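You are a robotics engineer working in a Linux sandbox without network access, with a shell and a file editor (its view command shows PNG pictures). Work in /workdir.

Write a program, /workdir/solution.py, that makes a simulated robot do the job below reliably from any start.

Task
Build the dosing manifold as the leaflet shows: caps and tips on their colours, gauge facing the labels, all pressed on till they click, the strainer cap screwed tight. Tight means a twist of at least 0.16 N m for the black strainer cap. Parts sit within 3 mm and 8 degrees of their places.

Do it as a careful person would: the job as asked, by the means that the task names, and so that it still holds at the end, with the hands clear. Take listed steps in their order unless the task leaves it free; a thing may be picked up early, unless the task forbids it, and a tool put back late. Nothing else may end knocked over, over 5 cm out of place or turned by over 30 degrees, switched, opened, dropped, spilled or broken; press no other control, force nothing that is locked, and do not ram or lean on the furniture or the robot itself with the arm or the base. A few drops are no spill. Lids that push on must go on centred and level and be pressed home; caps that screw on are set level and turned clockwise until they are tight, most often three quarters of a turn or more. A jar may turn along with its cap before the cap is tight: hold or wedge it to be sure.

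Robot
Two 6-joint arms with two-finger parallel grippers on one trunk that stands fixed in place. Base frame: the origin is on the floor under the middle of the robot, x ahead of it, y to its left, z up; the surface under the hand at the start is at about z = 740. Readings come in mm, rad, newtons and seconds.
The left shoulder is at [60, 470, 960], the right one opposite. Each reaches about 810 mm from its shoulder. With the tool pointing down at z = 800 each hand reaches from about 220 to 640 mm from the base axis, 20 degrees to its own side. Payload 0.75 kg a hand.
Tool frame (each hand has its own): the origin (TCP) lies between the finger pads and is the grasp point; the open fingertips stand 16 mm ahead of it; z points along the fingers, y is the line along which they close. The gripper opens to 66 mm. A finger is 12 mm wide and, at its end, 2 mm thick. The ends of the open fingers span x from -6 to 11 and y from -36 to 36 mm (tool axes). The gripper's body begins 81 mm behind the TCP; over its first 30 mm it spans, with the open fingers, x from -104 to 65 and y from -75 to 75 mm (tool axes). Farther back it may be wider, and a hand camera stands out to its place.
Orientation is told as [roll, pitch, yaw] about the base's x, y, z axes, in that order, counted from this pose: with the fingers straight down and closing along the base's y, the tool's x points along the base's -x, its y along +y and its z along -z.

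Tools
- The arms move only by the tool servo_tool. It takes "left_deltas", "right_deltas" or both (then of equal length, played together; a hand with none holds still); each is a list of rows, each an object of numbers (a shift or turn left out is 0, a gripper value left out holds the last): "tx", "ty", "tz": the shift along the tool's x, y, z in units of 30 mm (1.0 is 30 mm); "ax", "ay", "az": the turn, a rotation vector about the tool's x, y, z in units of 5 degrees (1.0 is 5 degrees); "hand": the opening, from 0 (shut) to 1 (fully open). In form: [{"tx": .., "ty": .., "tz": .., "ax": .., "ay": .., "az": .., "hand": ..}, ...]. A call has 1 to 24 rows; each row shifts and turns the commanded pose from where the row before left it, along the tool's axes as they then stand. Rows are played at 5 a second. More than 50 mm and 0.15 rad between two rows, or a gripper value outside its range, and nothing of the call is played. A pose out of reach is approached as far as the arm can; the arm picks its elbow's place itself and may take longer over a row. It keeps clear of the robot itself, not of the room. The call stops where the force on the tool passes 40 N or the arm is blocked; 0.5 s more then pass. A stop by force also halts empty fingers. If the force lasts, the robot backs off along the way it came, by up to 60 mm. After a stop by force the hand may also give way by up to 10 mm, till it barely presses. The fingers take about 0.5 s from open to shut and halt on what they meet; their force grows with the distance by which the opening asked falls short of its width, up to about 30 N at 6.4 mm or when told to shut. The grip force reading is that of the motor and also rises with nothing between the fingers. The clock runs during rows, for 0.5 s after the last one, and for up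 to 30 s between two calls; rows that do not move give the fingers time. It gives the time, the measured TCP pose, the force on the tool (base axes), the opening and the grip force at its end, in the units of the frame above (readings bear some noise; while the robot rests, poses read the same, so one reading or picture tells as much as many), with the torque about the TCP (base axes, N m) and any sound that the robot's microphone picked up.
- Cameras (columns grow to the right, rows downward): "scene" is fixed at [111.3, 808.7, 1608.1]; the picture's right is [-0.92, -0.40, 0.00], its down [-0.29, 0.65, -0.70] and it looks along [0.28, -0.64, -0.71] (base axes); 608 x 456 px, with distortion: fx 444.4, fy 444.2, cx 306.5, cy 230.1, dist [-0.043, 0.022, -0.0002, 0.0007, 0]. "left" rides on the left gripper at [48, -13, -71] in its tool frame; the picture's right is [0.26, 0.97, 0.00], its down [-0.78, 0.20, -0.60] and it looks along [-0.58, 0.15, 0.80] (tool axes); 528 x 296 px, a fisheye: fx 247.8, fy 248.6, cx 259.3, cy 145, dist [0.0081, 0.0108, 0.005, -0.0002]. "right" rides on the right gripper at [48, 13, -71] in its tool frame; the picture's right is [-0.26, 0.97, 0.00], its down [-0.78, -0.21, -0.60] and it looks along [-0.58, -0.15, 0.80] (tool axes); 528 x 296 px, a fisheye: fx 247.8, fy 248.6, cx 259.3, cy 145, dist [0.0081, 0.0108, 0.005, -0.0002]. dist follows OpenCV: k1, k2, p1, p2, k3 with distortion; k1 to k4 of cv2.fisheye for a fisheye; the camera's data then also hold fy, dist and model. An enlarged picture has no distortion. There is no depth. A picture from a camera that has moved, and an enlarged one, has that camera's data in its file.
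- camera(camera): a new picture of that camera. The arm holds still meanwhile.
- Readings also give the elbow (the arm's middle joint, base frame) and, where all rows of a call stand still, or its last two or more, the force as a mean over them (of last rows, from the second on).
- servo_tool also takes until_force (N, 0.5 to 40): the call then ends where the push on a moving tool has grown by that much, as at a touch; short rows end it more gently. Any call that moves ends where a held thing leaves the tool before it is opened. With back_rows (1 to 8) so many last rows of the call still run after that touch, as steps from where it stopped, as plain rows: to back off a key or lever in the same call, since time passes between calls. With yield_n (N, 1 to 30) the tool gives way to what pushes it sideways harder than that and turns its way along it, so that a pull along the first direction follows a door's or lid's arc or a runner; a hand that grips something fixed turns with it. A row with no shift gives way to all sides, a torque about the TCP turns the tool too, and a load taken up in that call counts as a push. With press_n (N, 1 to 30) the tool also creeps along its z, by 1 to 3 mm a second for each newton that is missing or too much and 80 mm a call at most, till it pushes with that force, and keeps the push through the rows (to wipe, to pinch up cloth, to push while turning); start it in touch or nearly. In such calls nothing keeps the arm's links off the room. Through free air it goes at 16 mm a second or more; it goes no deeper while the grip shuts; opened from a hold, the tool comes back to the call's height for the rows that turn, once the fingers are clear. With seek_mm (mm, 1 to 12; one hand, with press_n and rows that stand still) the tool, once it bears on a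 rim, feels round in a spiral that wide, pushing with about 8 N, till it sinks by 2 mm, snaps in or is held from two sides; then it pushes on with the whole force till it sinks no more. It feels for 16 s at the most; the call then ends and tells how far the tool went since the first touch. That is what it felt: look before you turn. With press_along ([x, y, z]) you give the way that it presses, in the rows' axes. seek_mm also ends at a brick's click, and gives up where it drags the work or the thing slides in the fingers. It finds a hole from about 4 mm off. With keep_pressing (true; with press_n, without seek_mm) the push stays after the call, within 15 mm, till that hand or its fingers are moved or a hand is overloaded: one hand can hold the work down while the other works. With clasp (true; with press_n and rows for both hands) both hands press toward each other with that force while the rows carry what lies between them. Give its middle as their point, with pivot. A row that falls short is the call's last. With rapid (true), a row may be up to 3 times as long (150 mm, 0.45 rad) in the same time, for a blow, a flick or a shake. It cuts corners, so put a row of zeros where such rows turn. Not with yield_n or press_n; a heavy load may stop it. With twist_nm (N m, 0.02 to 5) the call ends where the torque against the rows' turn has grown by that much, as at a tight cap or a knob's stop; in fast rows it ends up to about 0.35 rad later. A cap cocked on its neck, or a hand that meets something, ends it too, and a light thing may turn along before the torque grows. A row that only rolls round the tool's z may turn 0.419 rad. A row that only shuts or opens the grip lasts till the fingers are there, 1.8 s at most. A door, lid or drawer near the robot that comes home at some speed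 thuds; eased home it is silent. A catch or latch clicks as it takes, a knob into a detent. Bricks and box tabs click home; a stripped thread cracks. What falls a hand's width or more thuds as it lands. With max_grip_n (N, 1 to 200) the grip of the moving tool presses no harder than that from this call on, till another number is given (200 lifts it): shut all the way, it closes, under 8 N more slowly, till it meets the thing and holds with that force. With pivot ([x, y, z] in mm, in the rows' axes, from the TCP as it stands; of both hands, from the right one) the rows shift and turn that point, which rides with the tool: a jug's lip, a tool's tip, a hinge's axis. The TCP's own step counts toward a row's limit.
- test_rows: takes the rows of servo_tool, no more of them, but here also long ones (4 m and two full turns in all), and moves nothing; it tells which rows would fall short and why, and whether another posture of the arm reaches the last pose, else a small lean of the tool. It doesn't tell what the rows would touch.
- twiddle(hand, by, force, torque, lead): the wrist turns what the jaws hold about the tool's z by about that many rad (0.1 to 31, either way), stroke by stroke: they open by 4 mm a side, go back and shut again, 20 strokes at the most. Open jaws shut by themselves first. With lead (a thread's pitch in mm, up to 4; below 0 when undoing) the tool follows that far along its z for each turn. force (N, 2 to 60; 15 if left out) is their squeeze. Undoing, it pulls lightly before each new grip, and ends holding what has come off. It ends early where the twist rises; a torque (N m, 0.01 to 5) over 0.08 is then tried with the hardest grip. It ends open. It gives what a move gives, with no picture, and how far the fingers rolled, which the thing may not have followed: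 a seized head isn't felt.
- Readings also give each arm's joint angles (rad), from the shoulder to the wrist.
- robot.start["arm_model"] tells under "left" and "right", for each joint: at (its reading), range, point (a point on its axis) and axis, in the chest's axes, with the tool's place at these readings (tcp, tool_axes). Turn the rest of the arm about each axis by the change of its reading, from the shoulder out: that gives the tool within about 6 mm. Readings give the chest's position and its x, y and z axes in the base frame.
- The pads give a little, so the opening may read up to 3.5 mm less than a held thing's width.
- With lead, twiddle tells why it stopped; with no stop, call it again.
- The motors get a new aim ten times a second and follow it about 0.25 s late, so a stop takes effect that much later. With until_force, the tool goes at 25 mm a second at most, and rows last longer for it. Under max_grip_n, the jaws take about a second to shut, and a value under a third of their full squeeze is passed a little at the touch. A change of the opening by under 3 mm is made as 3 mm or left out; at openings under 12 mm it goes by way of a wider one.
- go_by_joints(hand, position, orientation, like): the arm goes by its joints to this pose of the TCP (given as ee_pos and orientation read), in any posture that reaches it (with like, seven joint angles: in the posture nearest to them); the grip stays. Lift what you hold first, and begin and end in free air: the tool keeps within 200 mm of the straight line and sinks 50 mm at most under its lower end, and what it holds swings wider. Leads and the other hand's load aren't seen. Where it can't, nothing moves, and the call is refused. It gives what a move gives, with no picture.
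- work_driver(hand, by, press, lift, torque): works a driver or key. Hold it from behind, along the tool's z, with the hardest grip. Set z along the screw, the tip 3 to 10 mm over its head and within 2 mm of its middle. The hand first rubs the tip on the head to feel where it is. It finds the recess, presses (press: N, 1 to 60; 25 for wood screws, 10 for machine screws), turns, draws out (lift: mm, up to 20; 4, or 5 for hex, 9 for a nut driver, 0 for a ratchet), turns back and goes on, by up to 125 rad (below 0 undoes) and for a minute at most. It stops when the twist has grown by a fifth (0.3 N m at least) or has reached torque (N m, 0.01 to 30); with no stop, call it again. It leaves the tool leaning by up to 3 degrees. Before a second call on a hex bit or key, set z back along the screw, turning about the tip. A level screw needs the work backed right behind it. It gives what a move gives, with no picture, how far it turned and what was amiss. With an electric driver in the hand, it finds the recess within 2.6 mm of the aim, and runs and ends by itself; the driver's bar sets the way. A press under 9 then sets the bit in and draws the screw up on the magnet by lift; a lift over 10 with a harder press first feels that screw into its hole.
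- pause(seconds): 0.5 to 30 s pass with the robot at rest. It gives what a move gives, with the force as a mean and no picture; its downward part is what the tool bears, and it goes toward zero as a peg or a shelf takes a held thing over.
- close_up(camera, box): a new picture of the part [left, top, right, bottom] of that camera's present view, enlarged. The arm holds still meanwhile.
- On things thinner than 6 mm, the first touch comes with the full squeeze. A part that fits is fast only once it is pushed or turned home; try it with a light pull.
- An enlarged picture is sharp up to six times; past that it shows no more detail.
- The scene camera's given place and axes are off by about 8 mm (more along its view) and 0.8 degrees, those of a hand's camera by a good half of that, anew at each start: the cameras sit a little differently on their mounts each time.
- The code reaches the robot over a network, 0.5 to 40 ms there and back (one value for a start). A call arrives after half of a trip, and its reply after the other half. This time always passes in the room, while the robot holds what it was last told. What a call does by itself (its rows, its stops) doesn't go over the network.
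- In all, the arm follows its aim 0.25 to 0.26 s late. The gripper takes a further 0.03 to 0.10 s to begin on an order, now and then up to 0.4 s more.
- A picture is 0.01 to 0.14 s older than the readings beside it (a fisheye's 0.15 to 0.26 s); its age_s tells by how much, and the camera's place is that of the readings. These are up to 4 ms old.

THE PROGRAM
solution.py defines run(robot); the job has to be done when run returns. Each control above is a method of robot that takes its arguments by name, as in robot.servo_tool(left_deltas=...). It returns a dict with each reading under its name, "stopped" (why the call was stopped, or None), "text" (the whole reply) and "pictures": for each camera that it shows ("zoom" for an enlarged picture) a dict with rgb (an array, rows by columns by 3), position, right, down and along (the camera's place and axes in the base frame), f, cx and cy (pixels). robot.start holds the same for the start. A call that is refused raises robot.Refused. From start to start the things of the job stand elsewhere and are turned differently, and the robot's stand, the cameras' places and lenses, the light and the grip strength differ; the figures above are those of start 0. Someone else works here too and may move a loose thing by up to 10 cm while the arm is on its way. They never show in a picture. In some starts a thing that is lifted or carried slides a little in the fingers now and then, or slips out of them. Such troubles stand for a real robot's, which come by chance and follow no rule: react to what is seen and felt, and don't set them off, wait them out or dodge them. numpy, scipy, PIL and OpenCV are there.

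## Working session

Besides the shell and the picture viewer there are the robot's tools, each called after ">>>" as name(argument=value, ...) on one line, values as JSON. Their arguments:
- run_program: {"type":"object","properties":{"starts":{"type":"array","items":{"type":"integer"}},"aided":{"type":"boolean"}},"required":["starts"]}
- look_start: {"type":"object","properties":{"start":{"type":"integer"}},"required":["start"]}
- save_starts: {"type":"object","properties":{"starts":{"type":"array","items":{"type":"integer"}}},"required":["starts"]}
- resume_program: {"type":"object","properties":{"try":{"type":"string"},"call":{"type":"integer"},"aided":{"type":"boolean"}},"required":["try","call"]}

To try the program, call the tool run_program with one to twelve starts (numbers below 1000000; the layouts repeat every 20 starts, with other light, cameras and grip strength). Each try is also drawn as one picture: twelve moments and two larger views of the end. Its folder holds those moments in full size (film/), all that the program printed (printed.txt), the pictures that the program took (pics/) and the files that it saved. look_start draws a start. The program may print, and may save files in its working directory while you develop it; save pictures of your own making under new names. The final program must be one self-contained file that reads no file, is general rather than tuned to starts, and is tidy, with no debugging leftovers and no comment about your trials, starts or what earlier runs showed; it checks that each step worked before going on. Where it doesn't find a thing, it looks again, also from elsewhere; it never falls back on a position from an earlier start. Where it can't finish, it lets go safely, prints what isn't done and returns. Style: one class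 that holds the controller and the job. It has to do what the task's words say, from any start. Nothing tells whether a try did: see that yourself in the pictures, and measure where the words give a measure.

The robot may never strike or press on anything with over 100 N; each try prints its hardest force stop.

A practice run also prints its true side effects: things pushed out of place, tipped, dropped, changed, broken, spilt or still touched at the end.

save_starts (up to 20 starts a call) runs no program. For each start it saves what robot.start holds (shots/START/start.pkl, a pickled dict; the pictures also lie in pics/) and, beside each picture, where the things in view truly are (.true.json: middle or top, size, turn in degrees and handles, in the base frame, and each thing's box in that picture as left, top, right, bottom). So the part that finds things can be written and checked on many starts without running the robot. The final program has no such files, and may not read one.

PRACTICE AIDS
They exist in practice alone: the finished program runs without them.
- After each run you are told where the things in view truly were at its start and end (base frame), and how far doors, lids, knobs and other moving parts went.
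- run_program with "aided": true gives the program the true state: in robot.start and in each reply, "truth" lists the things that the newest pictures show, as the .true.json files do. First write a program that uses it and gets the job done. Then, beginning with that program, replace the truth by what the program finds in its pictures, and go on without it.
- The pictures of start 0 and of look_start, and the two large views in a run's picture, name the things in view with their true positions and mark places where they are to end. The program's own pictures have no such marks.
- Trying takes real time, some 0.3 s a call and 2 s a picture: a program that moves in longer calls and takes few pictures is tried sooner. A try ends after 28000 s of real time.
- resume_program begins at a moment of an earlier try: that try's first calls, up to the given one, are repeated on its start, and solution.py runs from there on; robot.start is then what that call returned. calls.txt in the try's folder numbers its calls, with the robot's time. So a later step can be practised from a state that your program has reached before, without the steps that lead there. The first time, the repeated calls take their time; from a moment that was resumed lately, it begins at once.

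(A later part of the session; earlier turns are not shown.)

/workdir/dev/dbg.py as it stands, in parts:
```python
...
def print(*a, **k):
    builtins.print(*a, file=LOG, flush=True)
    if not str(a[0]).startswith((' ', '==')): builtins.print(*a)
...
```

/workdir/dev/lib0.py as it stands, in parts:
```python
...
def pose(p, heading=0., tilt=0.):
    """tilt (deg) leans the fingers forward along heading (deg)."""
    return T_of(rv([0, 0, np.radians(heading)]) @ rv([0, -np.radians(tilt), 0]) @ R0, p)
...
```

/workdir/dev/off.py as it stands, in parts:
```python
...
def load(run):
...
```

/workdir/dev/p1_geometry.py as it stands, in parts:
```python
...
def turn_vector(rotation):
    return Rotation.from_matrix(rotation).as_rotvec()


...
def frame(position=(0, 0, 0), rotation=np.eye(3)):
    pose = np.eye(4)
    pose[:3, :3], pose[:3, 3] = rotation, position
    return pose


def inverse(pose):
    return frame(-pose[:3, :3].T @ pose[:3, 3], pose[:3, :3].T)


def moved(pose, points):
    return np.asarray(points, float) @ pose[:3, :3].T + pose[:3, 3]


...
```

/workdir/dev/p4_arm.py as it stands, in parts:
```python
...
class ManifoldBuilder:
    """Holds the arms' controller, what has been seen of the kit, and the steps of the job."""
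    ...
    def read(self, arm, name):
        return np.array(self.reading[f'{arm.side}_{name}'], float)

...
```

```bash
cd /workdir/dev; cat p3_models.py; cat off.py; cat pl.py
```

```text
# ---------------------------------------------------------------- the kit and the hand
# A part's origin is the middle of its foot. The manifold's is the middle of its top face,
# with the labels toward -x and the water inlet toward +y.

BLOCK_HEIGHT = 40.
BLOCK_HALF_SIZE = np.array([46., 140.])
LINES = dict(red=56., yellow=0., blue=-56., green=-112.)
INLET = 112.
INLET_NUT = (0, 152, 16, -8)
FRONT_ROW, BACK_ROW = -23., 23.
DIAL = frame([0, 0, 48], turn([0, -np.pi / 2, 0]))
PINCH = np.array([4.3, 0, 11.])


def shape_of(kind, colour=None):
    """Sizes and edges of a part, and the heights of its foot on the way onto the manifold.

    grip: where it is pinched. clear: the top of what stands at its place. inside: below this
    it is past the rim. seat: where it is home. holder: radius and height of its stand.
    shade: the range of its brightness against that of a picture.
    """
    tint, teal, brass = TINT.get(colour, DARK), TINT['teal'], TINT['brass']
    shapes = dict(
        insert=dict(
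            radius=10.5, height=33, grip=28.5, clear=20, inside=16, seat=2, holder=(12.6, 9), shade=(.45, 9),
            rims=[(8.1, .9, ANY, None), (8.15, 4.5, DARK, None), (8.15, 6.55, LIGHT, None),
                  (8.15, 11.6, DARK, None), (8.15, 13.7, LIGHT, None), (9.95, 33, LIGHT, None),
                  (2.97, 32.3, None, DARK)],
            walls=[(8.05, 1, 8.05, 17, ANY), (10.5, 18.2, 10.5, 32.3, ANY)], top=(10.5, 32.3, 9.95, 33, ANY),
            solids=[(7.9, 1, 18.2), (10.5, 18.2, 32.2)]),
        cap=dict(
            radius=17, height=41, grip=25, clear=35, inside=15, seat=0, holder=None, shade=(0, 9),
            rims=[(16.5, 0, tint, None), (16.5, 38.7, LIGHT, None), (14.7, 41, LIGHT, None)],
            walls=[(16.87, 0, 16.87, 38.7, tint)], top=(16.6, 38.7, 14.7, 41, tint), solids=[(16.3, 0, 38.7)]),
        tip=dict(
            radius=7.5, height=26, grip=11.5, clear=16, inside=11.5, seat=4, holder=None, shade=(0, 9),
            rims=[(7.47, 0, tint, None), (7.47, 16, LIGHT, tint), (5.42, 18, DARK, None), (2.97, 26, LIGHT, tint)],
            walls=[(7.47, 0, 7.47, 16, tint), (5.42, 18.01, 2.97, 26, ANY)], top=None,
            solids=[(7.47, 0, 16), (5.42, 16, 18), (3.8, 18, 22), (2.97, 22, 26)]),
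        strainer=dict(
            radius=9.1, height=32, grip=26.5, clear=16, inside=11.5, seat=0, holder=None, shade=(.2, 1.5),
            rims=[(9.1, .5, teal, None), (9.1, 3.9, -teal, None), (9.1, 14.2, teal, None),
                  (9.1, 17.5, -teal, None), (9.1, 27.85, teal, None), (9.1, 31.2, -teal, None),
                  (8, 32, LIGHT, None)],
            walls=[(9.05, 4, 9.05, 28, ANY)], top=(9.1, 31.2, 8, 32, ANY), solids=[(9.05, 0, 31.2)]),
        lid=dict(
            radius=18, height=38, grip=26, clear=32, inside=11.5, seat=0, holder=None, shade=(0, .6),
            rims=[(17.42, 0, DARK, None), (17.42, 35.8, ANY, None), (15.55, 38, ANY, None)],
            walls=[(17.6, 0, 17.6, 35.8, DARK)], top=(17.5, 35.8, 15.55, 38, ANY), solids=[(17.2, 0, 35.8)]),
        gauge=dict(
            radius=20, height=68, grip=48, clear=16, inside=11.5, seat=4, holder=(13.5, 14), shade=None,
            rims=[(8.5, 0, brass, None)], walls=[(8.5, 0, 8.5, 25, brass)], top=None, solids=[(8.5, 0, 28)]))
    return Record(kind=kind, colour=colour, round=kind != 'gauge', male=kind in ('insert', 'strainer'),
                  grain=.5 if kind == 'lid' else .3, **shapes[kind])


def kit():
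    """The parts in the leaflet's order, each with its place on the manifold."""
    insert = shape_of('insert')
    rows = [(f'insert for the {line} socket', insert, BACK_ROW, y) for line, y in LINES.items()]
    rows += [(f'{line} cap', shape_of('cap', line), BACK_ROW, y) for line, y in LINES.items()]
    rows += [(f'{line} tip', shape_of('tip', line), FRONT_ROW, y) for line, y in LINES.items()]
    rows += [('strainer', shape_of('strainer'), FRONT_ROW, INLET), ('strainer cap', shape_of('lid'), FRONT_ROW, INLET),
             ('gauge', shape_of('gauge'), BACK_ROW, INLET)]
    return [Record(name=name, shape=shape, station=np.array([x, y, 0.]), state='loose', pose=None, last=None,
                   quality=0., holder=shape.holder) for name, shape, x, y in rows]


def turned_edges(eye, rims, walls):
    return np.vstack([rim(eye, *entry) for entry in rims] + [wall(eye, *entry) for entry in walls])


def part_model(shape, sunk_in=None):
    """Edges of a part, less those hidden by a ring (radius, height) that it stands in."""
    solids = [(0, 0, *solid) for solid in shape.solids]

    def edges(eye):
        rows = np.vstack([turned_edges(eye, shape.rims, shape.walls)] + ([bevel(eye, *shape.top)] if shape.top else []))
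        rows = rows[~hidden(rows[:, :3], eye, solids + ([(0, 0, sunk_in[0], -5, sunk_in[1])] if sunk_in else []))]
        if shape.round:
            return rows
        eye = moved(inverse(DIAL), eye)
        dial = LIGHT if eye[2] > 15 else None
        case = turned_edges(eye, [(17.68, 9.55, dial, dial, 56), (20, 8.7, None, DARK), (20, -8.9, DARK, None)],
                            [(20, -8, 20, 8, DARK)])
        rows = np.vstack([placed(inverse(DIAL), rows), case])
        return placed(DIAL, rows[~hidden(rows[:, :3], eye, [(0, 0, 19.9, -8.9, 8.5)])])
    return edges


def fit_part(views, pose, shape, sunk_in, shift, tilt, reach=1.2):
    """Fits a part whose place and tilt are known within so many mm and rad."""
    spread = [shift] * 3 + [tilt, tilt, 1e-4 if shape.round else .12]
    return fit(views, pose, part_model(shape, sunk_in), spread, reach, shape.grip * UP, shape.grain)


def part_hulls(shape, pose):
    """Point sets whose convex hulls cover a part."""
    angle = np.linspace(0, 2 * np.pi, 20)
    circle = np.c_[np.cos(angle), np.sin(angle), 0 * angle]
    drums = [(pose, *solid) for solid in shape.solids] + ([] if shape.round else [(pose @ DIAL, 20, -9, 9)])
    return [moved(at, np.vstack([(radius + .7) * circle + z * UP for z in (bottom - .7, top + 2)]))
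            for at, radius, bottom, top in drums]


def has_colour(view, pose, shape):
    """Whether what the camera sees of a part has the part's colour."""
    if shape.shade is None:
        return True
    toward = unit(moved(inverse(pose), view.pose[:3, 3]) * [1, 1, 0])
    radius, bottom, top = max(shape.solids)
    points = [radius * turn(angle * UP) @ toward + z * UP for angle in (-.6, 0, .6)
              for z in np.linspace(bottom, top, 7)[2:-1]]
    if shape.colour:
        points += [.6 * shape.solids[-1][0] * turn(angle * UP) @ toward + shape.height * UP for angle in range(6)]
    rgb = sample(view.rgb, pixels(view, moved(pose, points)))
    if shape.colour:
        return np.percentile(likeness(rgb, TINT[shape.colour]), 75) > .3
    rgb = np.median(rgb, 0)
    return norm(opponent(rgb)[1:]) < .3 and shape.shade[0] < rgb.mean() / np.percentile(view.rgb, 70) < shape.shade[1]


def distinct(found, shape):
    """Pairs of quality and pose, best first, without those that repeat a better one."""
    found, middle = sorted(found, key=lambda entry: -entry[0]), shape.height / 2 * UP
    return [entry for k, entry in enumerate(found)
            if all(norm(moved(entry[1], middle) - moved(other, middle)) > 1.6 * shape.radius for _, other in found[:k])]


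def detect(view, shape, rests):
    """The parts of a shape that a view shows, resting in one of some ways, as pairs of quality and pose."""
    model, found = part_model(shape, shape.holder), []
    for pose in sweep(view, rests, model, 8):
        pose, quality, count = fit_part([view], pose, shape, shape.holder, 3, .01 if pose[2, 2] > .9 else .1, 2)
        quality *= min(1, count / len(model(moved(inverse(pose), view.pose[:3, 3]))) / .85)
        if quality > .6 and has_colour(view, pose, shape):
            found.append((quality, pose))
    return found


def fittings():
    """The sockets, pins and the port on the manifold: x, y, rims, walls, solids."""
    def pin(tint, radius):
        return ([(radius, 0, tint, None), (radius, 3.7, LIGHT, tint), (3.04, 4.1, DARK, None, 16),
                 (1.97, 16.1, LIGHT, ANY, 16)], [(3.04, 5, 3.04, 13, ANY, 5)], [(radius - .1, 0, 3.6), (2.95, 0, 14)])
    brass = TINT['brass']
    rows = [(BACK_ROW, INLET, *pin(brass, 9.18)),
            (FRONT_ROW, INLET, [(12.95, .75, brass, None), (12.3, 16.1, LIGHT, ANY), (9.6, 15.4, None, DARK),
                                (10.27, 16.1, DARK, None)], [(12.95, 1, 12.95, 15, brass)], [(12.9, 0, 15.2)])]
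    for colour, y in LINES.items():
        tint = TINT[colour]
        rows += [(FRONT_ROW, y, *pin(tint, 9.3)),
                 (BACK_ROW, y, [(19.5, .17, tint, tint, 56), (12.37, .17, -tint, None), (12.37, 19.3, LIGHT, None),
                                (8.55, 19.5, DARK, DARK)], [(12.37, 1, 12.37, 18, DARK - tint)], [(12.3, 0, 19.2)])]
    return rows


def manifold_model(mounted=()):
    """Edges of the manifold's fittings, less those hidden by the parts on it."""
    rows = fittings()
    solids = [(x, y, *solid) for x, y, _, _, drums in rows for solid in drums]
    for part in mounted:
        x, y, seat = *part.station[:2], part.shape.seat
        solids += [(x, y, radius + .6, seat + bottom - 1, seat + top + 2) for radius, bottom, top in part.shape.solids]
        solids += [] if part.shape.round else [(x, y, 20, seat + 28, seat + 68)]

    def edges(eye):
        points = np.vstack([placed(frame([x, y, 0]), turned_edges(eye - [x, y, 0], rims, walls))
                            for x, y, rims, walls, _ in rows])
        return points[~hidden(points[:, :3], eye, solids)]
    return edges


def spot_manifold(view, height):
    """A rough pose of the manifold from the pattern of its coloured rings, or None."""
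    ground = grid(450, 3, np.eye(2, 3)) + [*view.pose[:2, 3], height]
    size = int(np.sqrt(len(ground)))
    spots = pixels(view, ground).reshape(size, size, 2)
    rgb, seen = sample(view.rgb, spots), in_sight(view, spots)
    maps = {colour: np.sqrt(np.minimum(cv2.GaussianBlur(likeness(rgb, TINT[colour]) * seen, (0, 0), 3) / .25, 1))
            for colour in LINES}
    best = (.5, None)
    for spin in np.radians(np.arange(0, 360, 4)):
        rotation = turn(spin * UP)
        scores = np.mean([np.roll(maps[colour], np.rint(rotation @ [x, y, 0] / -3).astype(int)[1::-1], (0, 1))
                          for colour, y in LINES.items() for x in (FRONT_ROW, BACK_ROW)], 0)
        if scores.max() > best[0]:
            best = (scores.max(), frame(ground[scores.argmax()], rotation))
    return best[1]


def fit_manifold(views, pose, mounted, focus, rough):
    """The manifold's pose in some views from a guess, or None."""
    model, sight = manifold_model(mounted), unit(pose[:3, 3] - views[0].pose[:3, 3])
    if rough:
        poses = [shifted(pose, depth * sight) @ frame(rotation=turn(spin * UP))
                 for depth in (-20, 0, 20) for spin in (-.1, -.05, 0, .05, .1)]
        pose = search(views[0], poses, model, 50, 2.5)
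        pose = fit(views, pose, model, [15, 15, 15, .06, .06, .06], 5)[0]
        pose = fit(views, pose, model, [8, 8, 8, .04, .04, .04], 2.5)[0]
    best = fit(views, pose, model, [4, 4, 4, .012, .012, .012], 1.5, focus)
    if best[1] < .6:
        pose = search(views[0], [shifted(pose, depth * sight) for depth in (-5, 0, 5)], model, 10, 1.2)
        best = max(best, fit(views, pose, model, [4, 4, 4, .015, .015, .015], 1.5, focus), key=lambda f: f[1])
    return best[0] if best[1] > .45 and best[2] > 40 else None


def finger_model(opening):
    rows = []
    for side in (-1, 1):
        y = side * opening / 2
        rows += [line([0, y, 16], [-16.47, y + side * 4.52, -30], [-1, -3 * side, 0], DARK, 24),
                 line([9.8, y, 16], [0, y, 16], [0, -3 * side, 1], DARK, 8),
                 line([9.64, y + side * 2, 16], [19.12, y + side * 21.7, -30], [1, 0, 0], DARK, 24)[:16]]
    return lambda eye: np.vstack(rows)


def finger_hulls(tool, opening):
    corners = np.array([[0, 0, 16], [9.8, 0, 16], [9.7, 2, 16], [-22, 6, -45], [19, 6, -45], [22, 28, -45],
                        [-22, 28, -45]]) + [0, opening / 2, 0]
    return [moved(tool, corners * [1, side, 1]) for side in (-1, 1)]


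def hand_spheres(opening, camera):
    """Spheres (x, y, z, radius in the tool frame) that outline the hand."""
    rows = []
    for back in np.linspace(0, 1.8, 14):
        for x in np.linspace(-16.5 * back, 9.8 + 9.3 * back, 4):
            rows += [(x, side * (opening / 2 + y), 16 - 46 * back, 0) for side in (-1, 1)
                     for y in (4.5 * back, 2 + 19.7 * back)]
    rows += [(x, y, -91, 10) for x in np.linspace(-94, 25, 5) for y in np.linspace(-65, 65, 5)]
    return np.array(rows + [(*(camera + [7, 0, -9]), 17)])


import pickle, glob, sys, time, zlib
for f in ('p1_geometry.py','p2_vision.py','p3_models.py'): exec(open('/workdir/dev/'+f).read())
np.set_printoptions(linewidth=200,suppress=True,precision=2)
def load(run):
    pics,fits={},[]
    with open('/workdir/runs/%s/fits.pkl'%run,'rb') as f:
        while True:
            try: r=pickle.load(f)
            except Exception: break
            if r[0]=='pic': pics[r[1]]=r
            else: fits.append(Record(caller=r[1],what=r[2],views=r[3],start=r[4],args=r[5],pose=r[6][0],q=r[6][1],n=r[6][2],pics=pics,run=run))
    return pics,fits
def picview(p,pose=None):
    lens=dict(p[2],rgb=cv2.imdecode(np.frombuffer(p[3],np.uint8),1)[...,::-1].copy())
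    return make_view(lens,p[4] if pose is None else pose)
def views_of(f):
    out=[]
    for n,pose,mask in f.views:
        v=picview(f.pics[n],pose); v.blocked=np.frombuffer(zlib.decompress(mask),np.uint8).reshape(v.blocked.shape).copy(); out.append(v)
    return out
def model_of(f):
    if f.what[0]=='part': return part_model(shape_of(f.what[1],f.what[2]),*f.what[3])
    if f.what[0]=='manifold': return manifold_model([p for p in kit() if p.name in f.what[1]])
def draw(view,pose,model,im=None,k=1):
    im=cv2.resize(view.lens['rgb'],None,fx=k,fy=k,interpolation=cv2.INTER_CUBIC) if im is None else im
    edges,spots,normals=outline(view,pose,model)
    if not len(edges): return im
    scale=view.lens['f']/np.median(norm(moved(pose,edges[:,:3])-view.pose[:3,3]))
    off,cl=match(view,spots,normals,edges[:,9:],max(1.2,.12*scale)); ok=cl*(abs(off)<max(1.,.3*scale))
    for a,o in zip(spots,ok): cv2.circle(im,tuple(np.rint(((a+.5)*k-.5)*16).astype(int)),24,(255,0,255) if o<.5 else (0,255,0),-1,cv2.LINE_AA,4)
    return im
def best_per_picture(fits):
    d={}
    for f in fits:
        key=(f.run,f.caller,f.views[0][0],f.what[:3] if f.what[0]=='part' else f.what[0])
        if key not in d or f.q>d[key].q: d[key]=f
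    return list(d.values())
sys.path.insert(0,'/workdir'); from sheet import sheet
import os; os.chdir('/tmp'); exec(open('/workdir/solution.py').read())
st=pickle.load(open('/workdir/shots/0/start.pkl','rb'))
b=ManifoldBuilder(Record(start=st,Refused=Exception))
spots = [(615, 205), (615, 140), (615, -270), (615, -335), (450, -275), (450, 145), (450, -350), (450, 220), (525, 220), (525, -350), (525, 150), (525, -280), (625, 60), (625, -65), (625, -185)]
b.manifold = frame([490, -65, 790]); b.spots = [frame([350, 0, 750])]
for part, xy in zip(b.parts, spots): part.pose = frame([*xy, 750]); part.quality = .7
def show(part):
    t=time.time()
    try: arm,hold,site=b.plan(part)
    except LookupError as e: print(part.name,part.pose[:3,3],e); return None
    print(part.name,part.pose[:3,3],arm.side,'%.0f'%angle_between(hold[:3,2],-UP),site[:3,3],'%.1fs'%(time.time()-t)); return site
for part in b.parts:
    if part.shape.kind=='lid':
        for xy in [(640,5),(650,-10),(612,24),(660,-65),(680,-65),(580,-65),(640,20)]: part.pose=frame([*xy,750]); show(part)
        part.pose=frame([625,-65,750])
    site=show(part)
    if site[2,3]<780: part.pose=frame([350,0,740]); site=show(part)
    part.state='home'; part.pose=b.station(part,part.shape.seat)
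```

```bash
cd /workdir/runs; for s in 20 21 22 23 24 25 26 27 28 29 30 31; do echo "--- $s"; grep -h "^ found" 025_start$s/log.txt | sed 's/insert fo/i/g' | cut -c1-700; done; echo; for s in 21 22 26; do echo "--- $s";  grep -h "^==\|^ FINAL\|^ seated\|^[A-Za-z]" 025_start$s/log.txt | cut -c1-150; done
```

```text
--- 20
 found [('i', [615, 205, 750], 0.83), ('i', [616, 140, 749], 0.75), ('i', [616, -270, 748], 0.82), ('i', [616, -335, 748], 0.76), ('red cap', [451, -275, 746], 0.69), ('yellow ca', [451, 144, 746], 0.85), ('blue cap', [451, -350, 746], 0.8), ('green cap', [450, 220, 746], 0.77), ('red tip', [525, 220, 748], 0.76), ('yellow ti', [525, -350, 749], 0.81), ('blue tip', [526, 150, 748], 0.75), ('green tip', [525, -280, 750], 0.79), ('strainer', [627, 60, 748], 0.63), ('strainer ', [627, -66, 748], 0.94), ('gauge', [627, -185, 748], 0.77)] 45 [350.0   0.0 750.9]
--- 21
 found [('i', [617, 205, 748], 0.77), ('i', [617, 140, 748], 0.78), ('i', [615, -270, 750], 0.75), ('i', [615, -335, 749], 0.71), ('red cap', [451, -275, 746], 0.65), ('yellow ca', [451, 144, 747], 0.86), ('blue cap', [451, -350, 746], 0.82), ('green cap', None, 0.0), ('red tip', [525, 220, 749], 0.78), ('yellow ti', [525, -350, 750], 0.8), ('blue tip', [525, 150, 749], 0.79), ('green tip', [525, -280, 749], 0.73), ('strainer', [626, 60, 749], 0.84), ('strainer ', [625, -65, 749], 0.96), ('gauge', [627, -186, 747], 0.76)] 43 [350.0   0.0 751.6]
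--- 22
 found [('i', [616, 205, 749], 0.76), ('i', [616, 140, 749], 0.77), ('i', [615, -270, 749], 0.74), ('i', [615, -335, 749], 0.85), ('red cap', [451, -275, 746], 0.68), ('yellow ca', [451, 145, 747], 0.82), ('blue cap', [450, -350, 747], 0.79), ('green cap', [451, 221, 747], 0.83), ('red tip', [526, 220, 749], 0.83), ('yellow ti', [525, -350, 749], 0.83), ('blue tip', [525, 150, 750], 0.83), ('green tip', [525, -280, 749], 0.72), ('strainer', [627, 60, 748], 0.82), ('strainer ', [626, -66, 749], 0.96), ('gauge', [627, -186, 747], 0.69)] 37 [330.0   0.0 750.6]
--- 23
 found [('i', [615, 205, 750], 0.71), ('i', [615, 140, 750], 0.79), ('i', [615, -270, 749], 0.77), ('i', [615, -335, 749], 0.83), ('red cap', [451, -274, 746], 0.68), ('yellow ca', [451, 144, 746], 0.85), ('blue cap', [450, -350, 747], 0.82), ('green cap', [450, 220, 746], 0.71), ('red tip', [526, 220, 746], 0.77), ('yellow ti', [525, -350, 749], 0.88), ('blue tip', [526, 150, 747], 0.77), ('green tip', [526, -280, 748], 0.75), ('strainer', [626, 60, 749], 0.73), ('strainer ', [628, -66, 747], 0.95), ('gauge', [628, -186, 747], 0.93)] 43 [350.0   0.0 750.9]
--- 24
 found [('i', [615, 205, 748], 0.78), ('i', [616, 140, 749], 0.78), ('i', [616, -270, 749], 0.77), ('i', [616, -335, 749], 0.8), ('red cap', None, 0.0), ('yellow ca', [451, 144, 746], 0.89), ('blue cap', [450, -351, 748], 0.68), ('green cap', [451, 219, 746], 0.8), ('red tip', [526, 220, 747], 0.8), ('yellow ti', [525, -350, 750], 0.81), ('blue tip', [526, 149, 747], 0.77), ('green tip', [525, -280, 750], 0.76), ('strainer', [627, 60, 748], 0.63), ('strainer ', [627, -66, 748], 0.95), ('gauge', [627, -186, 748], 0.92)] 42 [350.0   0.0 749.5]
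--- 25
 found [('i', [615, 204, 748], 0.72), ('i', [616, 139, 749], 0.78), ('i', [616, -269, 748], 0.76), ('i', [616, -335, 748], 0.73), ('red cap', None, 0.0), ('yellow ca', [451, 144, 747], 0.81), ('blue cap', None, 0.0), ('green cap', [451, 220, 746], 0.84), ('red tip', [526, 220, 747], 0.82), ('yellow ti', [525, -350, 749], 0.84), ('blue tip', [526, 149, 747], 0.83), ('green tip', [525, -280, 749], 0.74), ('strainer', [626, 60, 749], 0.79), ('strainer ', [627, -66, 748], 0.92), ('gauge', [627, -185, 748], 0.75)] 45 [350.0   0.0 751.2]
--- 26
 found [('i', [616, 205, 749], 0.79), ('i', [616, 140, 749], 0.78), ('i', [615, -270, 749], 0.86), ('i', [615, -335, 749], 0.8), ('red cap', [451, -275, 746], 0.74), ('yellow ca', [451, 144, 747], 0.88), ('blue cap', [450, -350, 747], 0.77), ('green cap', [451, 220, 746], 0.89), ('red tip', [526, 220, 748], 0.79), ('yellow ti', [525, -350, 750], 0.84), ('blue tip', [526, 150, 749], 0.8), ('green tip', [525, -280, 749], 0.74), ('strainer', [627, 60, 748], 0.81), ('strainer ', [626, -66, 749], 0.93), ('gauge', [627, -185, 747], 0.59)] 41 [350.0   0.0 752.8]
--- 27
 found [('i', [616, 205, 748], 0.76), ('i', [616, 139, 748], 0.75), ('i', [616, -269, 748], 0.76), ('i', [616, -335, 748], 0.79), ('red cap', [451, -274, 745], 0.72), ('yellow ca', [451, 144, 747], 0.84), ('blue cap', [451, -350, 745], 0.76), ('green cap', [451, 220, 746], 0.79), ('red tip', [526, 220, 748], 0.77), ('yellow ti', [525, -349, 749], 0.84), ('blue tip', [526, 149, 748], 0.76), ('green tip', [526, -279, 748], 0.72), ('strainer', [627, 60, 749], 0.66), ('strainer ', [626, -65, 749], 0.9), ('gauge', [627, -185, 747], 0.75)] 42 [350.0   0.0 750.2]
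--- 28
 found [('i', [615, 205, 748], 0.8), ('i', [615, 140, 748], 0.73), ('i', [615, -269, 749], 0.76), ('i', [615, -334, 749], 0.8), ('red cap', [451, -274, 745], 0.77), ('yellow ca', [451, 144, 745], 0.93), ('blue cap', [451, -350, 746], 0.76), ('green cap', [451, 220, 745], 0.82), ('red tip', [526, 220, 747], 0.79), ('yellow ti', [525, -349, 749], 0.83), ('blue tip', [526, 149, 747], 0.81), ('green tip', [526, -279, 747], 0.74), ('strainer', [626, 60, 749], 0.61), ('strainer ', [627, -66, 747], 0.95), ('gauge', [627, -185, 748], 0.91)] 43 [350.0   0.0 751.3]
--- 29
 found [('i', [615, 205, 750], 0.74), ('i', [615, 140, 750], 0.77), ('i', [616, -270, 748], 0.75), ('i', [616, -335, 748], 0.72), ('red cap', None, 0.0), ('yellow ca', [450, 145, 748], 0.76), ('blue cap', [451, -350, 747], 0.67), ('green cap', None, 0.0), ('red tip', [525, 220, 748], 0.77), ('yellow ti', [525, -350, 749], 0.82), ('blue tip', [526, 150, 748], 0.74), ('green tip', [525, -280, 749], 0.77), ('strainer', [627, 60, 748], 0.74), ('strainer ', [627, -66, 748], 0.91), ('gauge', [627, -185, 747], 0.76)] 38 [350.0   0.0 749.4]
--- 30
 found [('i', [615, 205, 749], 0.82), ('i', [616, 140, 748], 0.76), ('i', [616, -269, 748], 0.8), ('i', [616, -335, 748], 0.81), ('red cap', [451, -274, 745], 0.68), ('yellow ca', [451, 144, 746], 0.84), ('blue cap', [451, -350, 746], 0.78), ('green cap', [450, 220, 746], 0.82), ('red tip', [525, 220, 748], 0.74), ('yellow ti', [525, -349, 749], 0.83), ('blue tip', [525, 150, 749], 0.8), ('green tip', [525, -279, 749], 0.74), ('strainer', [625, 59, 749], 0.74), ('strainer ', [626, -66, 749], 0.94), ('gauge', [627, -185, 748], 0.79)] 42 [350.0   0.0 750.9]
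--- 31
 found [('i', [615, 205, 750], 0.78), ('i', [615, 140, 750], 0.78), ('i', [616, -270, 748], 0.75), ('i', [616, -335, 748], 0.77), ('red cap', [451, -274, 745], 0.73), ('yellow ca', [451, 144, 746], 0.83), ('blue cap', [451, -350, 744], 0.78), ('green cap', [450, 220, 747], 0.73), ('red tip', [526, 220, 748], 0.74), ('yellow ti', [525, -349, 748], 0.82), ('blue tip', [526, 150, 748], 0.75), ('green tip', [525, -279, 748], 0.78), ('strainer', [627, 60, 748], 0.61), ('strainer ', [627, -66, 748], 0.93), ('gauge', [627, -185, 748], 0.77)] 45 [350.0   0.0 749.5]

--- 21
== insert for the red socket left lean 27 [625.5 189.9 749.8] [516.0 -21.1 791.6] t 71
 seated True [1.0 0.3 1.5]
 FINAL insert for the red socket 0.98 [ 0.2 -0.2 -0.5] [  0.1  -0.2 -19.3]
== insert for the yellow socket left lean 39 [623.5 124.5 750.1] [514.5 -77.1 791.6] t 134
 seated True [0.5 0.1 2.1]
 FINAL insert for the yellow socket 0.95 [-0.2  0.0  0.2] [ -0.6  -0.8 -17.1]
insert for the blue socket no hand can get at it
NOT DONE insert for the blue socket
== insert for the green socket right lean 15 [ 610.4 -284.7  752.0] [ 511.3 -189.1  791.6] t 188
 seated True [0.8 0.5 0.8]
 FINAL insert for the green socket 0.95 [-0.5  0.0 -0.0] [-0.4  0.6 15.4]
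== red cap right lean 21 [ 446.4 -285.0  747.5] [516.0 -21.1 791.6] t 261
 seated True [ 1.0  0.1 -0.7]
 FINAL red cap 0.79 [ 0.3  0.2 -0.2] [-0.2  0.3 21.6]
== yellow cap left lean 12 [458.2 133.8 748.5] [350.0   0.0 751.6] t 314
== yellow cap right lean 15 [351.3  -3.2 742.0] [514.5 -77.1 791.6] t 364
 seated True [ 0.2  0.0 -0.6]
 FINAL yellow cap 0.88 [ 0.2  0.3 -0.3] [ -0.5   0.6 -34.0]
== blue cap right lean 15 [ 442.7 -360.6  750.3] [ 512.9 -133.1  791.6] t 421
 seated True [ 0.1  0.3 -0.2]
 FINAL blue cap 0.86 [ 0.2  0.2 -0.1] [-0.1  0.5 22.6]
== green cap left lean 12 [460.2 209.3 751.3] [350.0   0.0 751.6] t 476
== green cap right lean 15 [349.9   0.3 741.8] [ 511.3 -189.1  791.6] t 521
 seated True [ 0.9  0.3 -0.3]
 FINAL green cap 0.77 [ 0.3  0.1 -0.2] [ -0.4   0.4 -50.9]
== red tip left lean 18 [534.4 206.7 751.5] [470.0 -19.8 791.6] t 568
 seated True [-0.1  0.6  4.9]
 FINAL red tip 0.75 [-1.4  1.4  1.5] [  1.0   1.0 -19.3]
== yellow tip right lean 15 [ 518.8 -362.3  749.8] [468.5 -75.8 791.6] t 620
 seated True [-0.1 -0.1  4.9]
 FINAL yellow tip 0.88 [-0.3 -0.3  0.9] [-0.6  0.5 26.5]
== blue tip left lean 39 [531.7 136.4 752.0] [ 466.9 -131.8  791.6] t 674
 seated True [0.3 0.5 4.2]
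 FINAL blue tip 0.66 [-2.0  3.1  1.6] [ 2.0 -0.1 10.6]
NOT HOME blue tip True
== green tip right lean 15 [ 519.7 -291.9  750.7] [ 465.3 -187.8  791.6] t 724
 seated True [ 0.2 -0.2  4.5]
 FINAL green tip 0.76 [0.1 0.0 0.1] [ 0.1 -0.0 15.3]
== strainer left lean 39 [630.5  43.8 750.7] [471.6  36.1 791.6] t 770
 seated True [ 0.5 -1.1 -0.2]
 FINAL strainer 0.95 [ 0.5 -1.5 -0.3] [ -0.1   0.1 -21.8]
== strainer cap right lean 36 [626.2 -81.2 751.9] [350.0   0.0 751.6] t 815
== strainer cap left lean 6 [350.4   1.8 741.4] [471.6  36.1 791.6] t 872
 seated True [ 1.0 -1.6 -0.0]
 FINAL strainer cap 0.87 [ 0.3 -0.2  0.0] [  0.1  -0.1 -47.0]
gauge no hand can get at it
NOT DONE gauge
--- 22
== insert for the red socket left lean 27 [601.9 212.2 749.7] [503.2  -4.2 790.6] t 72
 seated True [ 0.4 -1.2  1.2]
 FINAL insert for the red socket 0.97 [-0.5  0.1 -0.2] [  0.1   0.5 -21.5]
== insert for the yellow socket left lean 39 [603.0 145.4 748.6] [504.4 -60.2 790.6] t 130
 seated True [-0.2 -0.2  1.6]
 FINAL insert for the yellow socket 0.93 [-0.0 -0.3  0.3] [ -1.3  -1.3 -20.1]
== insert for the blue socket right lean 15 [ 610.9 -262.9  749.9] [ 505.6 -116.2  790.6] t 184
 seated True [-0.4 -0.0 -2.4]
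 FINAL insert for the blue socket 0.52 [-1.5 -1.1 -2.4] [-1.2  2.7 16.8]
NOT HOME insert for the blue socket True
== insert for the green socket right lean 15 [ 612.5 -328.0  749.3] [ 506.8 -172.2  790.6] t 258
 seated True [ 0.8  0.5 -0.8]
 FINAL insert for the green socket 0.87 [-1.0 -0.8  0.2] [-0.5  1.0 19.9]
== red cap right lean 21 [ 446.5 -271.0  746.2] [503.2  -4.2 790.6] t 317
 seated True [ 0.7  0.7 -1.3]
 FINAL red cap 0.71 [ 0.4  0.3 -0.4] [-0.3  0.7 17.1]
== yellow cap left lean 39 [437.5 148.2 747.9] [504.4 -60.2 790.6] t 364
 seated True [ 1.0  0.8 -1.1]
 FINAL yellow cap 0.79 [ 0.1 -0.4  0.0] [  0.2   0.6 -90.4]
== blue cap right lean 15 [ 448.5 -347.5  748.6] [ 505.6 -116.2  790.6] t 418
 seated True [ 0.9  0.7 -0.4]
 FINAL blue cap 0.77 [ 0.1  0.1 -0.2] [ 0.0  0.9 19.5]
== green cap left lean 12 [433.3 222.6 749.4] [330.0   0.0 750.6] t 493
== green cap right lean 15 [330.1  -1.3 740.4] [ 506.8 -172.2  790.6] t 539
 seated True [ 1.0  0.8 -0.7]
 FINAL green cap 0.66 [ 0.1  0.2 -0.5] [ -0.5   0.8 -54.1]
== red tip left lean 18 [510.1 225.7 748.9] [457.2  -5.2 790.6] t 589
 seated True [-0.2  0.1  4.2]
 FINAL red tip 0.69 [-1.4  1.4  1.4] [  1.1   0.9 -22.7]
== yellow tip right lean 15 [ 527.0 -345.1  747.4] [458.4 -61.2 790.6] t 638
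 seated True [-0.0 -0.0  5.7]
 FINAL yellow tip 0.87 [-0.4 -0.3  1.6] [-0.4  1.1 24.0]
== blue tip left lean 39 [510.3 155.1 749.4] [ 459.6 -117.2  790.6] t 685
 seated True [-0.6  0.1  4.1]
 FINAL blue tip 0.72 [-1.4  1.9  1.0] [2.2 0.7 8.7]
NOT HOME blue tip True
== green tip right lean 15 [ 522.0 -274.6  749.4] [ 460.8 -173.2  790.6] t 738
 seated True [-0.2 -0.1  4.8]
 FINAL green tip 0.74 [ 0.1 -0.1  0.6] [-0.2 -0.2 12.2]
== strainer left lean 36 [614.0  65.9 748.7] [456.0  50.8 790.6] t 782
 seated True [ 0.5 -0.4  0.0]
 FINAL strainer 0.96 [ 0.8 -0.3 -0.4] [  0.0  -0.1 -11.7]
== strainer cap right lean 33 [615.7 -58.5 749.5] [330.0   0.0 750.6] t 826
== strainer cap left lean 6 [330.0   2.8 740.6] [456.0  50.8 790.6] t 872
Setback with the strainer cap: the manifold was not made out.
== strainer cap left lean 3 [330.1  -1.3 744.2] [456.0  50.8 790.6] t 933
 seated True [ 0.3 -1.7 -0.5]
 FINAL strainer cap 0.83 [ 0.3  0.0 -0.0] [ 0.3 -0.2  5.5]
gauge no hand can get at it
NOT DONE gauge
--- 26
== insert for the red socket left lean 30 [628.6 195.9 752.0] [518.7 -14.5 792.8] t 71
 seated True [ 0.4 -0.1  1.6]
 FINAL insert for the red socket 0.98 [ 0.1  0.1 -0.2] [ -0.3   0.0 -17.5]
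== insert for the yellow socket left lean 39 [625.1 132.9 750.6] [516.8 -70.4 792.8] t 133
insert for the yellow socket no hand can get at it
NOT DONE insert for the yellow socket
== insert for the blue socket right lean 15 [ 611.9 -278.5  752.2] [ 515.0 -126.4  792.8] t 139
 seated True [ 0.6  0.8 -1.0]
 FINAL insert for the blue socket 0.78 [0.8 0.2 0.4] [ 0.4 -3.7 20.9]
== insert for the green socket right lean 15 [ 610.1 -342.4  749.4] [ 513.1 -182.4  792.8] t 217
 seated True [ 0.5 -0.1  0.3]
 FINAL insert for the green socket 0.93 [-0.4 -0.3  0.3] [ 0.6 -0.3 22.9]
== red cap right lean 24 [ 447.7 -277.9  748.9] [518.7 -14.5 792.8] t 291
 seated True [ 0.5  0.9 -0.8]
 FINAL red cap 0.79 [ 0.4  0.2 -0.1] [-0.0  0.3 39.4]
== yellow cap left lean 12 [461.8 141.0 749.7] [350.0   0.0 752.8] t 353
== yellow cap right lean 15 [349.7  -0.4 742.9] [516.8 -70.4 792.8] t 401
 seated True [ 0.8  0.7 -0.6]
 FINAL yellow cap 0.87 [ 0.1  0.1 -0.2] [ -0.6   0.7 -33.2]
== blue cap right lean 15 [ 446.8 -352.2  751.9] [ 515.0 -126.4  792.8] t 450
 seated True [ 0.9  0.9 -0.6]
 FINAL blue cap 0.83 [ 0.2  0.1 -0.2] [-0.0  0.7 22.3]
== green cap left lean 12 [463.5 216.9 752.5] [350.0   0.0 752.8] t 506
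== green cap right lean 15 [348.6   1.0 743.1] [ 513.1 -182.4  792.8] t 551
 seated True [ 0.4  0.5 -1.9]
 FINAL green cap 0.74 [ 0.2  0.2 -0.2] [ -0.4   0.4 -50.2]
== red tip left lean 18 [539.5 213.5 751.8] [472.7 -13.0 792.8] t 615
 seated True [0.1 0.1 4.3]
 FINAL red tip 0.70 [-1.4  1.1  1.4] [  1.3   1.4 -14.3]
== yellow tip right lean 15 [ 521.8 -353.6  749.9] [470.8 -68.9 792.8] t 675
 seated True [-0.3  0.7  4.9]
 FINAL yellow tip 0.83 [-0.3 -0.2  1.1] [ 0.1 -0.2 25.7]
== blue tip left lean 39 [535.8 143.4 752.5] [ 469.0 -124.9  792.8] t 734
 seated True [0.3 0.3 4.5]
 FINAL blue tip 0.67 [-1.7  2.7  1.3] [ 1.3 -0.0 11.2]
NOT HOME blue tip True
== green tip right lean 15 [ 521.2 -285.6  751.0] [ 467.2 -180.9  792.8] t 784
 seated True [ 0.2 -0.1  4.4]
 FINAL green tip 0.71 [0.2 0.1 0.1] [ 0.2 -1.1 15.1]
== strainer left lean 39 [633.8  49.7 752.3] [474.5  43.0 792.8] t 838
 seated True [ 0.5  0.1 -0.2]
 FINAL strainer 0.95 [ 0.4 -0.4 -0.2] [ -0.1  -0.1 -15.1]
== strainer cap right lean 33 [629.1 -75.2 752.4] [350.0   0.0 752.8] t 887
== strainer cap left lean 6 [351.2   3.0 744.2] [474.5  43.0 792.8] t 931
 seated True [-0.3 -0.5 -0.2]
 FINAL strainer cap 0.89 [ 0.1 -0.1  0.0] [  0.0   0.6 -32.1]
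gauge no hand can get at it
NOT DONE gauge
```

```bash
cd /workdir/runs; ls 025_start21 | head -40; cat > /workdir/dev/ck.py <<'EOF'
import os, sys, glob; os.chdir('/tmp')
for f in ('p1_geometry.py','p2_vision.py','p3_models.py','p4_arm.py','p5_job.py'):
    pass
src=''.join(open('/workdir/dev/'+f).read() for f in ('p1_geometry.py','p2_vision.py','p3_models.py','p4_arm.py','p5_job.py'))
exec(src)
import pickle,time
np.set_printoptions(linewidth=200,suppress=True,precision=1)
def load_ck(run,name):
    line=[l for l in open('/workdir/runs/%s/log.txt'%run) if 'CHECKPOINT' in l and l.strip().split(' ',2)[2]==name][0]
    n=int(line.split()[1])
    b=ManifoldBuilder.__new__(ManifoldBuilder); vars(b).update(pickle.load(open('/workdir/runs/%s/ck_%04d.pkl'%(run,n),'rb')))
    return b,[p for p in b.parts if p.name==name][0]
def dump(b):
    N=frame([490,-65,790])@inverse(b.manifold)
    for p in b.parts: print('  ',p.name,p.state,None if p.pose is None else (moved(N,p.pose[:3,3]), np.degrees(turn_vector((N@p.pose)[:3,:3]))),'%.2f'%p.quality)
    for a in b.arms: print(a.side,a.shift,np.degrees(a.offsets))
EOF
cat > /tmp/t1.py <<'EOF'
exec(open('/workdir/dev/ck.py').read())
for run,name in [('025_start21','insert for the blue socket'),('025_start21','gauge'),('025_start22','gauge'),('025_start26','insert for the blue socket'),('025_start25','gauge')]:
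    b,part=load_ck(run,name); print(run,name); dump(b)
EOF
python /tmp/t1.py
```

```text
calls.txt
ck_0029.pkl
ck_0075.pkl
ck_0112.pkl
ck_0155.pkl
ck_0194.pkl
ck_0264.pkl
ck_0307.pkl
ck_0366.pkl
ck_0402.pkl
ck_0441.pkl
ck_0476.pkl
ck_0510.pkl
ck_0542.pkl
ck_0777.pkl
film
film.png
fits.pkl
log.txt
pics
printed.txt
solution.py
025_start21 insert for the blue socket
   insert for the red socket home (array([513.2,  -9.2, 791.5]), array([  0.1,  -0.2, -19.3])) 1.00
   insert for the yellow socket home (array([512.8, -65. , 792.2]), array([ -0.6,  -0.8, -17.1])) 1.00
   insert for the blue socket loose (array([1119. ,   51.6,  749.5]), array([0.1, 0.2, 1.6])) 0.72
   insert for the green socket loose (array([ 614.7, -269.8,  750.4]), array([ 0. , -0.6,  1.6])) 0.75
   red cap loose (array([ 450.8, -274.7,  745.8]), array([0.1, 0.2, 1.6])) 0.65
   yellow cap loose (array([450.8, 144.3, 746.9]), array([-0. , -0. ,  1.6])) 0.86
   blue cap loose (array([ 450.8, -350.4,  746.5]), array([0.3, 0.1, 1.6])) 0.82
   green cap loose None 0.00
   red tip loose (array([525.3, 219.8, 749.2]), array([-0.1,  0. ,  1.6])) 0.78
   yellow tip loose (array([ 525. , -349.7,  749.9]), array([ 0. , -0. ,  1.6])) 0.80
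   blue tip loose (array([525.4, 149.7, 749.1]), array([-0. ,  0.1,  1.6])) 0.79
   green tip loose (array([ 525.3, -279.8,  749.2]), array([0.1, 0.1, 1.6])) 0.73
   strainer loose (array([625.6,  59.2, 749.1]), array([0. , 0.1, 1.6])) 0.85
   strainer cap loose (array([625.3, -65. , 749.5]), array([0.2, 0.2, 1.6])) 0.96
   gauge loose (array([ 627.3, -185.5,  747.1]), array([ 0.2,  0.2, -0. ])) 0.76
left [12.4  0.1  1.7] [-1.8 -0.  -0.2 -0.1 -1.2  0.4]
right [-1.2  1.   6.1] [-0.2  0.2  0.8 -2.9  0.4 -0.3]
025_start21 gauge
   insert for the red socket home (array([513.2,  -9.2, 791.5]), array([  0.1,  -0.2, -19.3])) 1.00
   insert for the yellow socket home (array([512.8, -65. , 792.2]), array([ -0.6,  -0.8, -17.1])) 1.00
   insert for the blue socket loose (array([1119. ,   51.6,  749.5]), array([0.1, 0.2, 1.6])) 0.72
   insert for the green socket home (array([ 512.5, -177. ,  792. ]), array([-0.4,  0.6, 15.4])) 1.00
   red cap home (array([513.3,  -8.8, 789.8]), array([-0.2,  0.3, 21.6])) 1.00
   yellow cap home (array([513.2, -64.7, 789.7]), array([ -0.5,   0.6, -34. ])) 1.00
   blue cap home (array([ 513.2, -120.8,  789.9]), array([-0.1,  0.5, 22.6])) 1.00
   green cap home (array([ 513.3, -176.9,  789.8]), array([ -0.4,   0.4, -50.9])) 1.00
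   red tip home (array([465.6,  -7.6, 795.5]), array([  1. ,   1. , -19.3])) 1.00
   yellow tip home (array([466.7, -65.3, 794.9]), array([-0.6,  0.5, 26.5])) 1.00
   blue tip home (array([ 465. , -117.9,  795.6]), array([ 2. , -0.1, 10.6])) 1.00
   green tip home (array([ 467.1, -177. ,  794.1]), array([ 0.1, -0. , 15.3])) 1.00
   strainer home (array([467.5,  45.5, 789.7]), array([ -0.1,   0.1, -21.8])) 1.00
   strainer cap home (array([467.3,  46.8, 790. ]), array([  0.1,  -0.1, -47. ])) 1.00
   gauge loose (array([1268.5,  -24.6,  750.6]), array([  0.1,  -0. , 178.9])) 0.61
left [13.1  1.4 -0.4] [-1.9  0.  -0.4 -0.2 -1.1  0.5]
right [-4.7  5.2  2.8] [-0.8  0.3  0.  -2.9  1.1 -1. ]
025_start22 gauge
   insert for the red socket home (array([512.5,  -8.9, 791.8]), array([  0.1,   0.5, -21.5])) 1.00
   insert for the yellow socket home (array([513. , -65.3, 792.3]), array([ -1.3,  -1.3, -20.1])) 1.00
   insert for the blue socket home (array([ 511.5, -122.1,  789.6]), array([-1.2,  2.7, 16.8])) 1.00
   insert for the green socket home (array([ 512. , -177.8,  792.2]), array([-0.5,  1. , 19.9])) 1.00
   red cap home (array([513.4,  -8.7, 789.6]), array([-0.3,  0.7, 17.1])) 1.00
   yellow cap home (array([513.1, -65.4, 790. ]), array([  0.2,   0.6, -90.4])) 1.00
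   blue cap home (array([ 513.1, -120.9,  789.8]), array([ 0. ,  0.9, 19.5])) 1.00
   green cap home (array([ 513.1, -176.8,  789.5]), array([ -0.5,   0.8, -54.1])) 1.00
   red tip home (array([465.6,  -7.6, 795.4]), array([  1.1,   0.9, -22.7])) 1.00
   yellow tip home (array([466.6, -65.3, 795.6]), array([-0.4,  1.1, 24. ])) 1.00
   blue tip home (array([ 465.6, -119.1,  795. ]), array([2.2, 0.7, 8.7])) 1.00
   green tip home (array([ 467.1, -177.1,  794.6]), array([-0.2, -0.2, 12.2])) 1.00
   strainer home (array([467.8,  46.7, 789.6]), array([  0. ,  -0.1, -11.7])) 1.00
   strainer cap home (array([467.3,  47. , 790. ]), array([ 0.3, -0.2,  5.5])) 1.00
   gauge loose (array([1255.5, -158.8,  751. ]), array([   0. ,    0.2, -178.3])) 0.83
left [-12.7  -2.8  -3.6] [ 1.7 -0.4 -0.1 -2.4  1.6 -1.1]
right [ 8.5 -7.8  1.1] [ 1.2 -0.2  0.5  1.1  0.9  1.1]
025_start26 insert for the blue socket
   insert for the red socket home (array([513.1,  -8.9, 791.8]), array([ -0.3,   0. , -17.5])) 1.00
   insert for the yellow socket loose (array([1177.7,   30.4,  749.8]), array([0. , 0.2, 1.9])) 0.72
   insert for the blue socket loose (array([ 614.9, -269.8,  749.5]), array([ 0.1, -0.6,  1.9])) 0.86
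   insert for the green socket loose (array([ 615.2, -334.8,  748.9]), array([-0.1, -0.6,  1.9])) 0.80
   red cap loose (array([ 450.7, -274.6,  746.1]), array([-0. ,  0.3,  1.9])) 0.74
   yellow cap loose (array([451. , 144.5, 746.9]), array([-0. , -0. ,  1.9])) 0.88
   blue cap loose (array([ 450.5, -350.4,  746.8]), array([0.2, 0.3, 1.9])) 0.77
   green cap loose (array([450.8, 220.3, 746.4]), array([-0.1,  0.3,  1.9])) 0.89
   red tip loose (array([526. , 219.9, 748.1]), array([-0.1, -0.1,  1.9])) 0.79
   yellow tip loose (array([ 524.8, -349.6,  749.9]), array([0. , 0.1, 1.9])) 0.84
   blue tip loose (array([525.6, 149.7, 749. ]), array([-0. , -0.1,  1.9])) 0.80
   green tip loose (array([ 525.4, -279.7,  748.6]), array([0.1, 0.2, 1.9])) 0.74
   strainer loose (array([625.9,  58.9, 749.6]), array([0. , 0.1, 1.9])) 0.86
   strainer cap loose (array([626.5, -65.7, 748.6]), array([0.3, 0.1, 1.9])) 0.93
   gauge loose (array([ 627.1, -185.4,  747.4]), array([ 0.2,  0.3, -0.1])) 0.59
left [17.8  8.3  5.1] [-1.4  0.1  0.1 -1.7 -1.8  1. ]
right [-6.3  5.1  4.7] [-1.   0.2  0.4 -0.9 -0.9 -1. ]
025_start25 gauge
   insert for the red socket home (array([512.8,  -9. , 791.7]), array([  0.1,   0.3, -15.1])) 1.00
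   insert for the yellow socket home (array([512.7, -65. , 792.2]), array([ -0.9,  -0.2, -14.8])) 1.00
   insert for the blue socket home (array([ 512.2, -121.4,  791.9]), array([-0.2,  0.9, 23.3])) 1.00
   insert for the green socket home (array([ 512.6, -177.1,  792.1]), array([ 0.3, -0.1, 24.4])) 1.00
   red cap home (array([513.3,  -8.9, 790. ]), array([-0.2,  0.5, 42. ])) 1.00
   yellow cap home (array([513.2, -64.7, 789.6]), array([ -0.3,   0.4, -33. ])) 1.00
   blue cap home (array([ 512.8, -121. ,  789.8]), array([-0.2,  1.4, 25.2])) 1.00
   green cap home (array([ 513. , -176.9,  789.8]), array([ -0.4,   0.9, -49. ])) 1.00
   red tip home (array([466. ,  -7.8, 795.4]), array([ -0.1,   0.1, -17.6])) 1.00
   yellow tip home (array([466.8, -65.1, 794.5]), array([-0.3,  0.4, 28.9])) 1.00
   blue tip home (array([ 465.3, -118.7,  795.5]), array([ 0.8,  0.2, 19.2])) 1.00
   green tip home (array([ 466.8, -177.2,  795.4]), array([-0.5,  0.5, 18.2])) 1.00
   strainer home (array([467.6,  46.5, 789.6]), array([-0.2,  0. , -5.3])) 1.00
   strainer cap home (array([467.3,  47.2, 789.9]), array([  0.7,  -0.2, -29.8])) 1.00
   gauge loose (array([ 624.7, -181.1,  750.3]), array([  -0.5,    0.2, -179. ])) 0.87
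left [53.  23.3 -3.8] [-3.4 -0.7  0.2 -3.5  0.4  1.9]
right [-20.2  27.    0.8] [-3.7  0.1 -0.1 -1.6 -0.2 -3.9]
```

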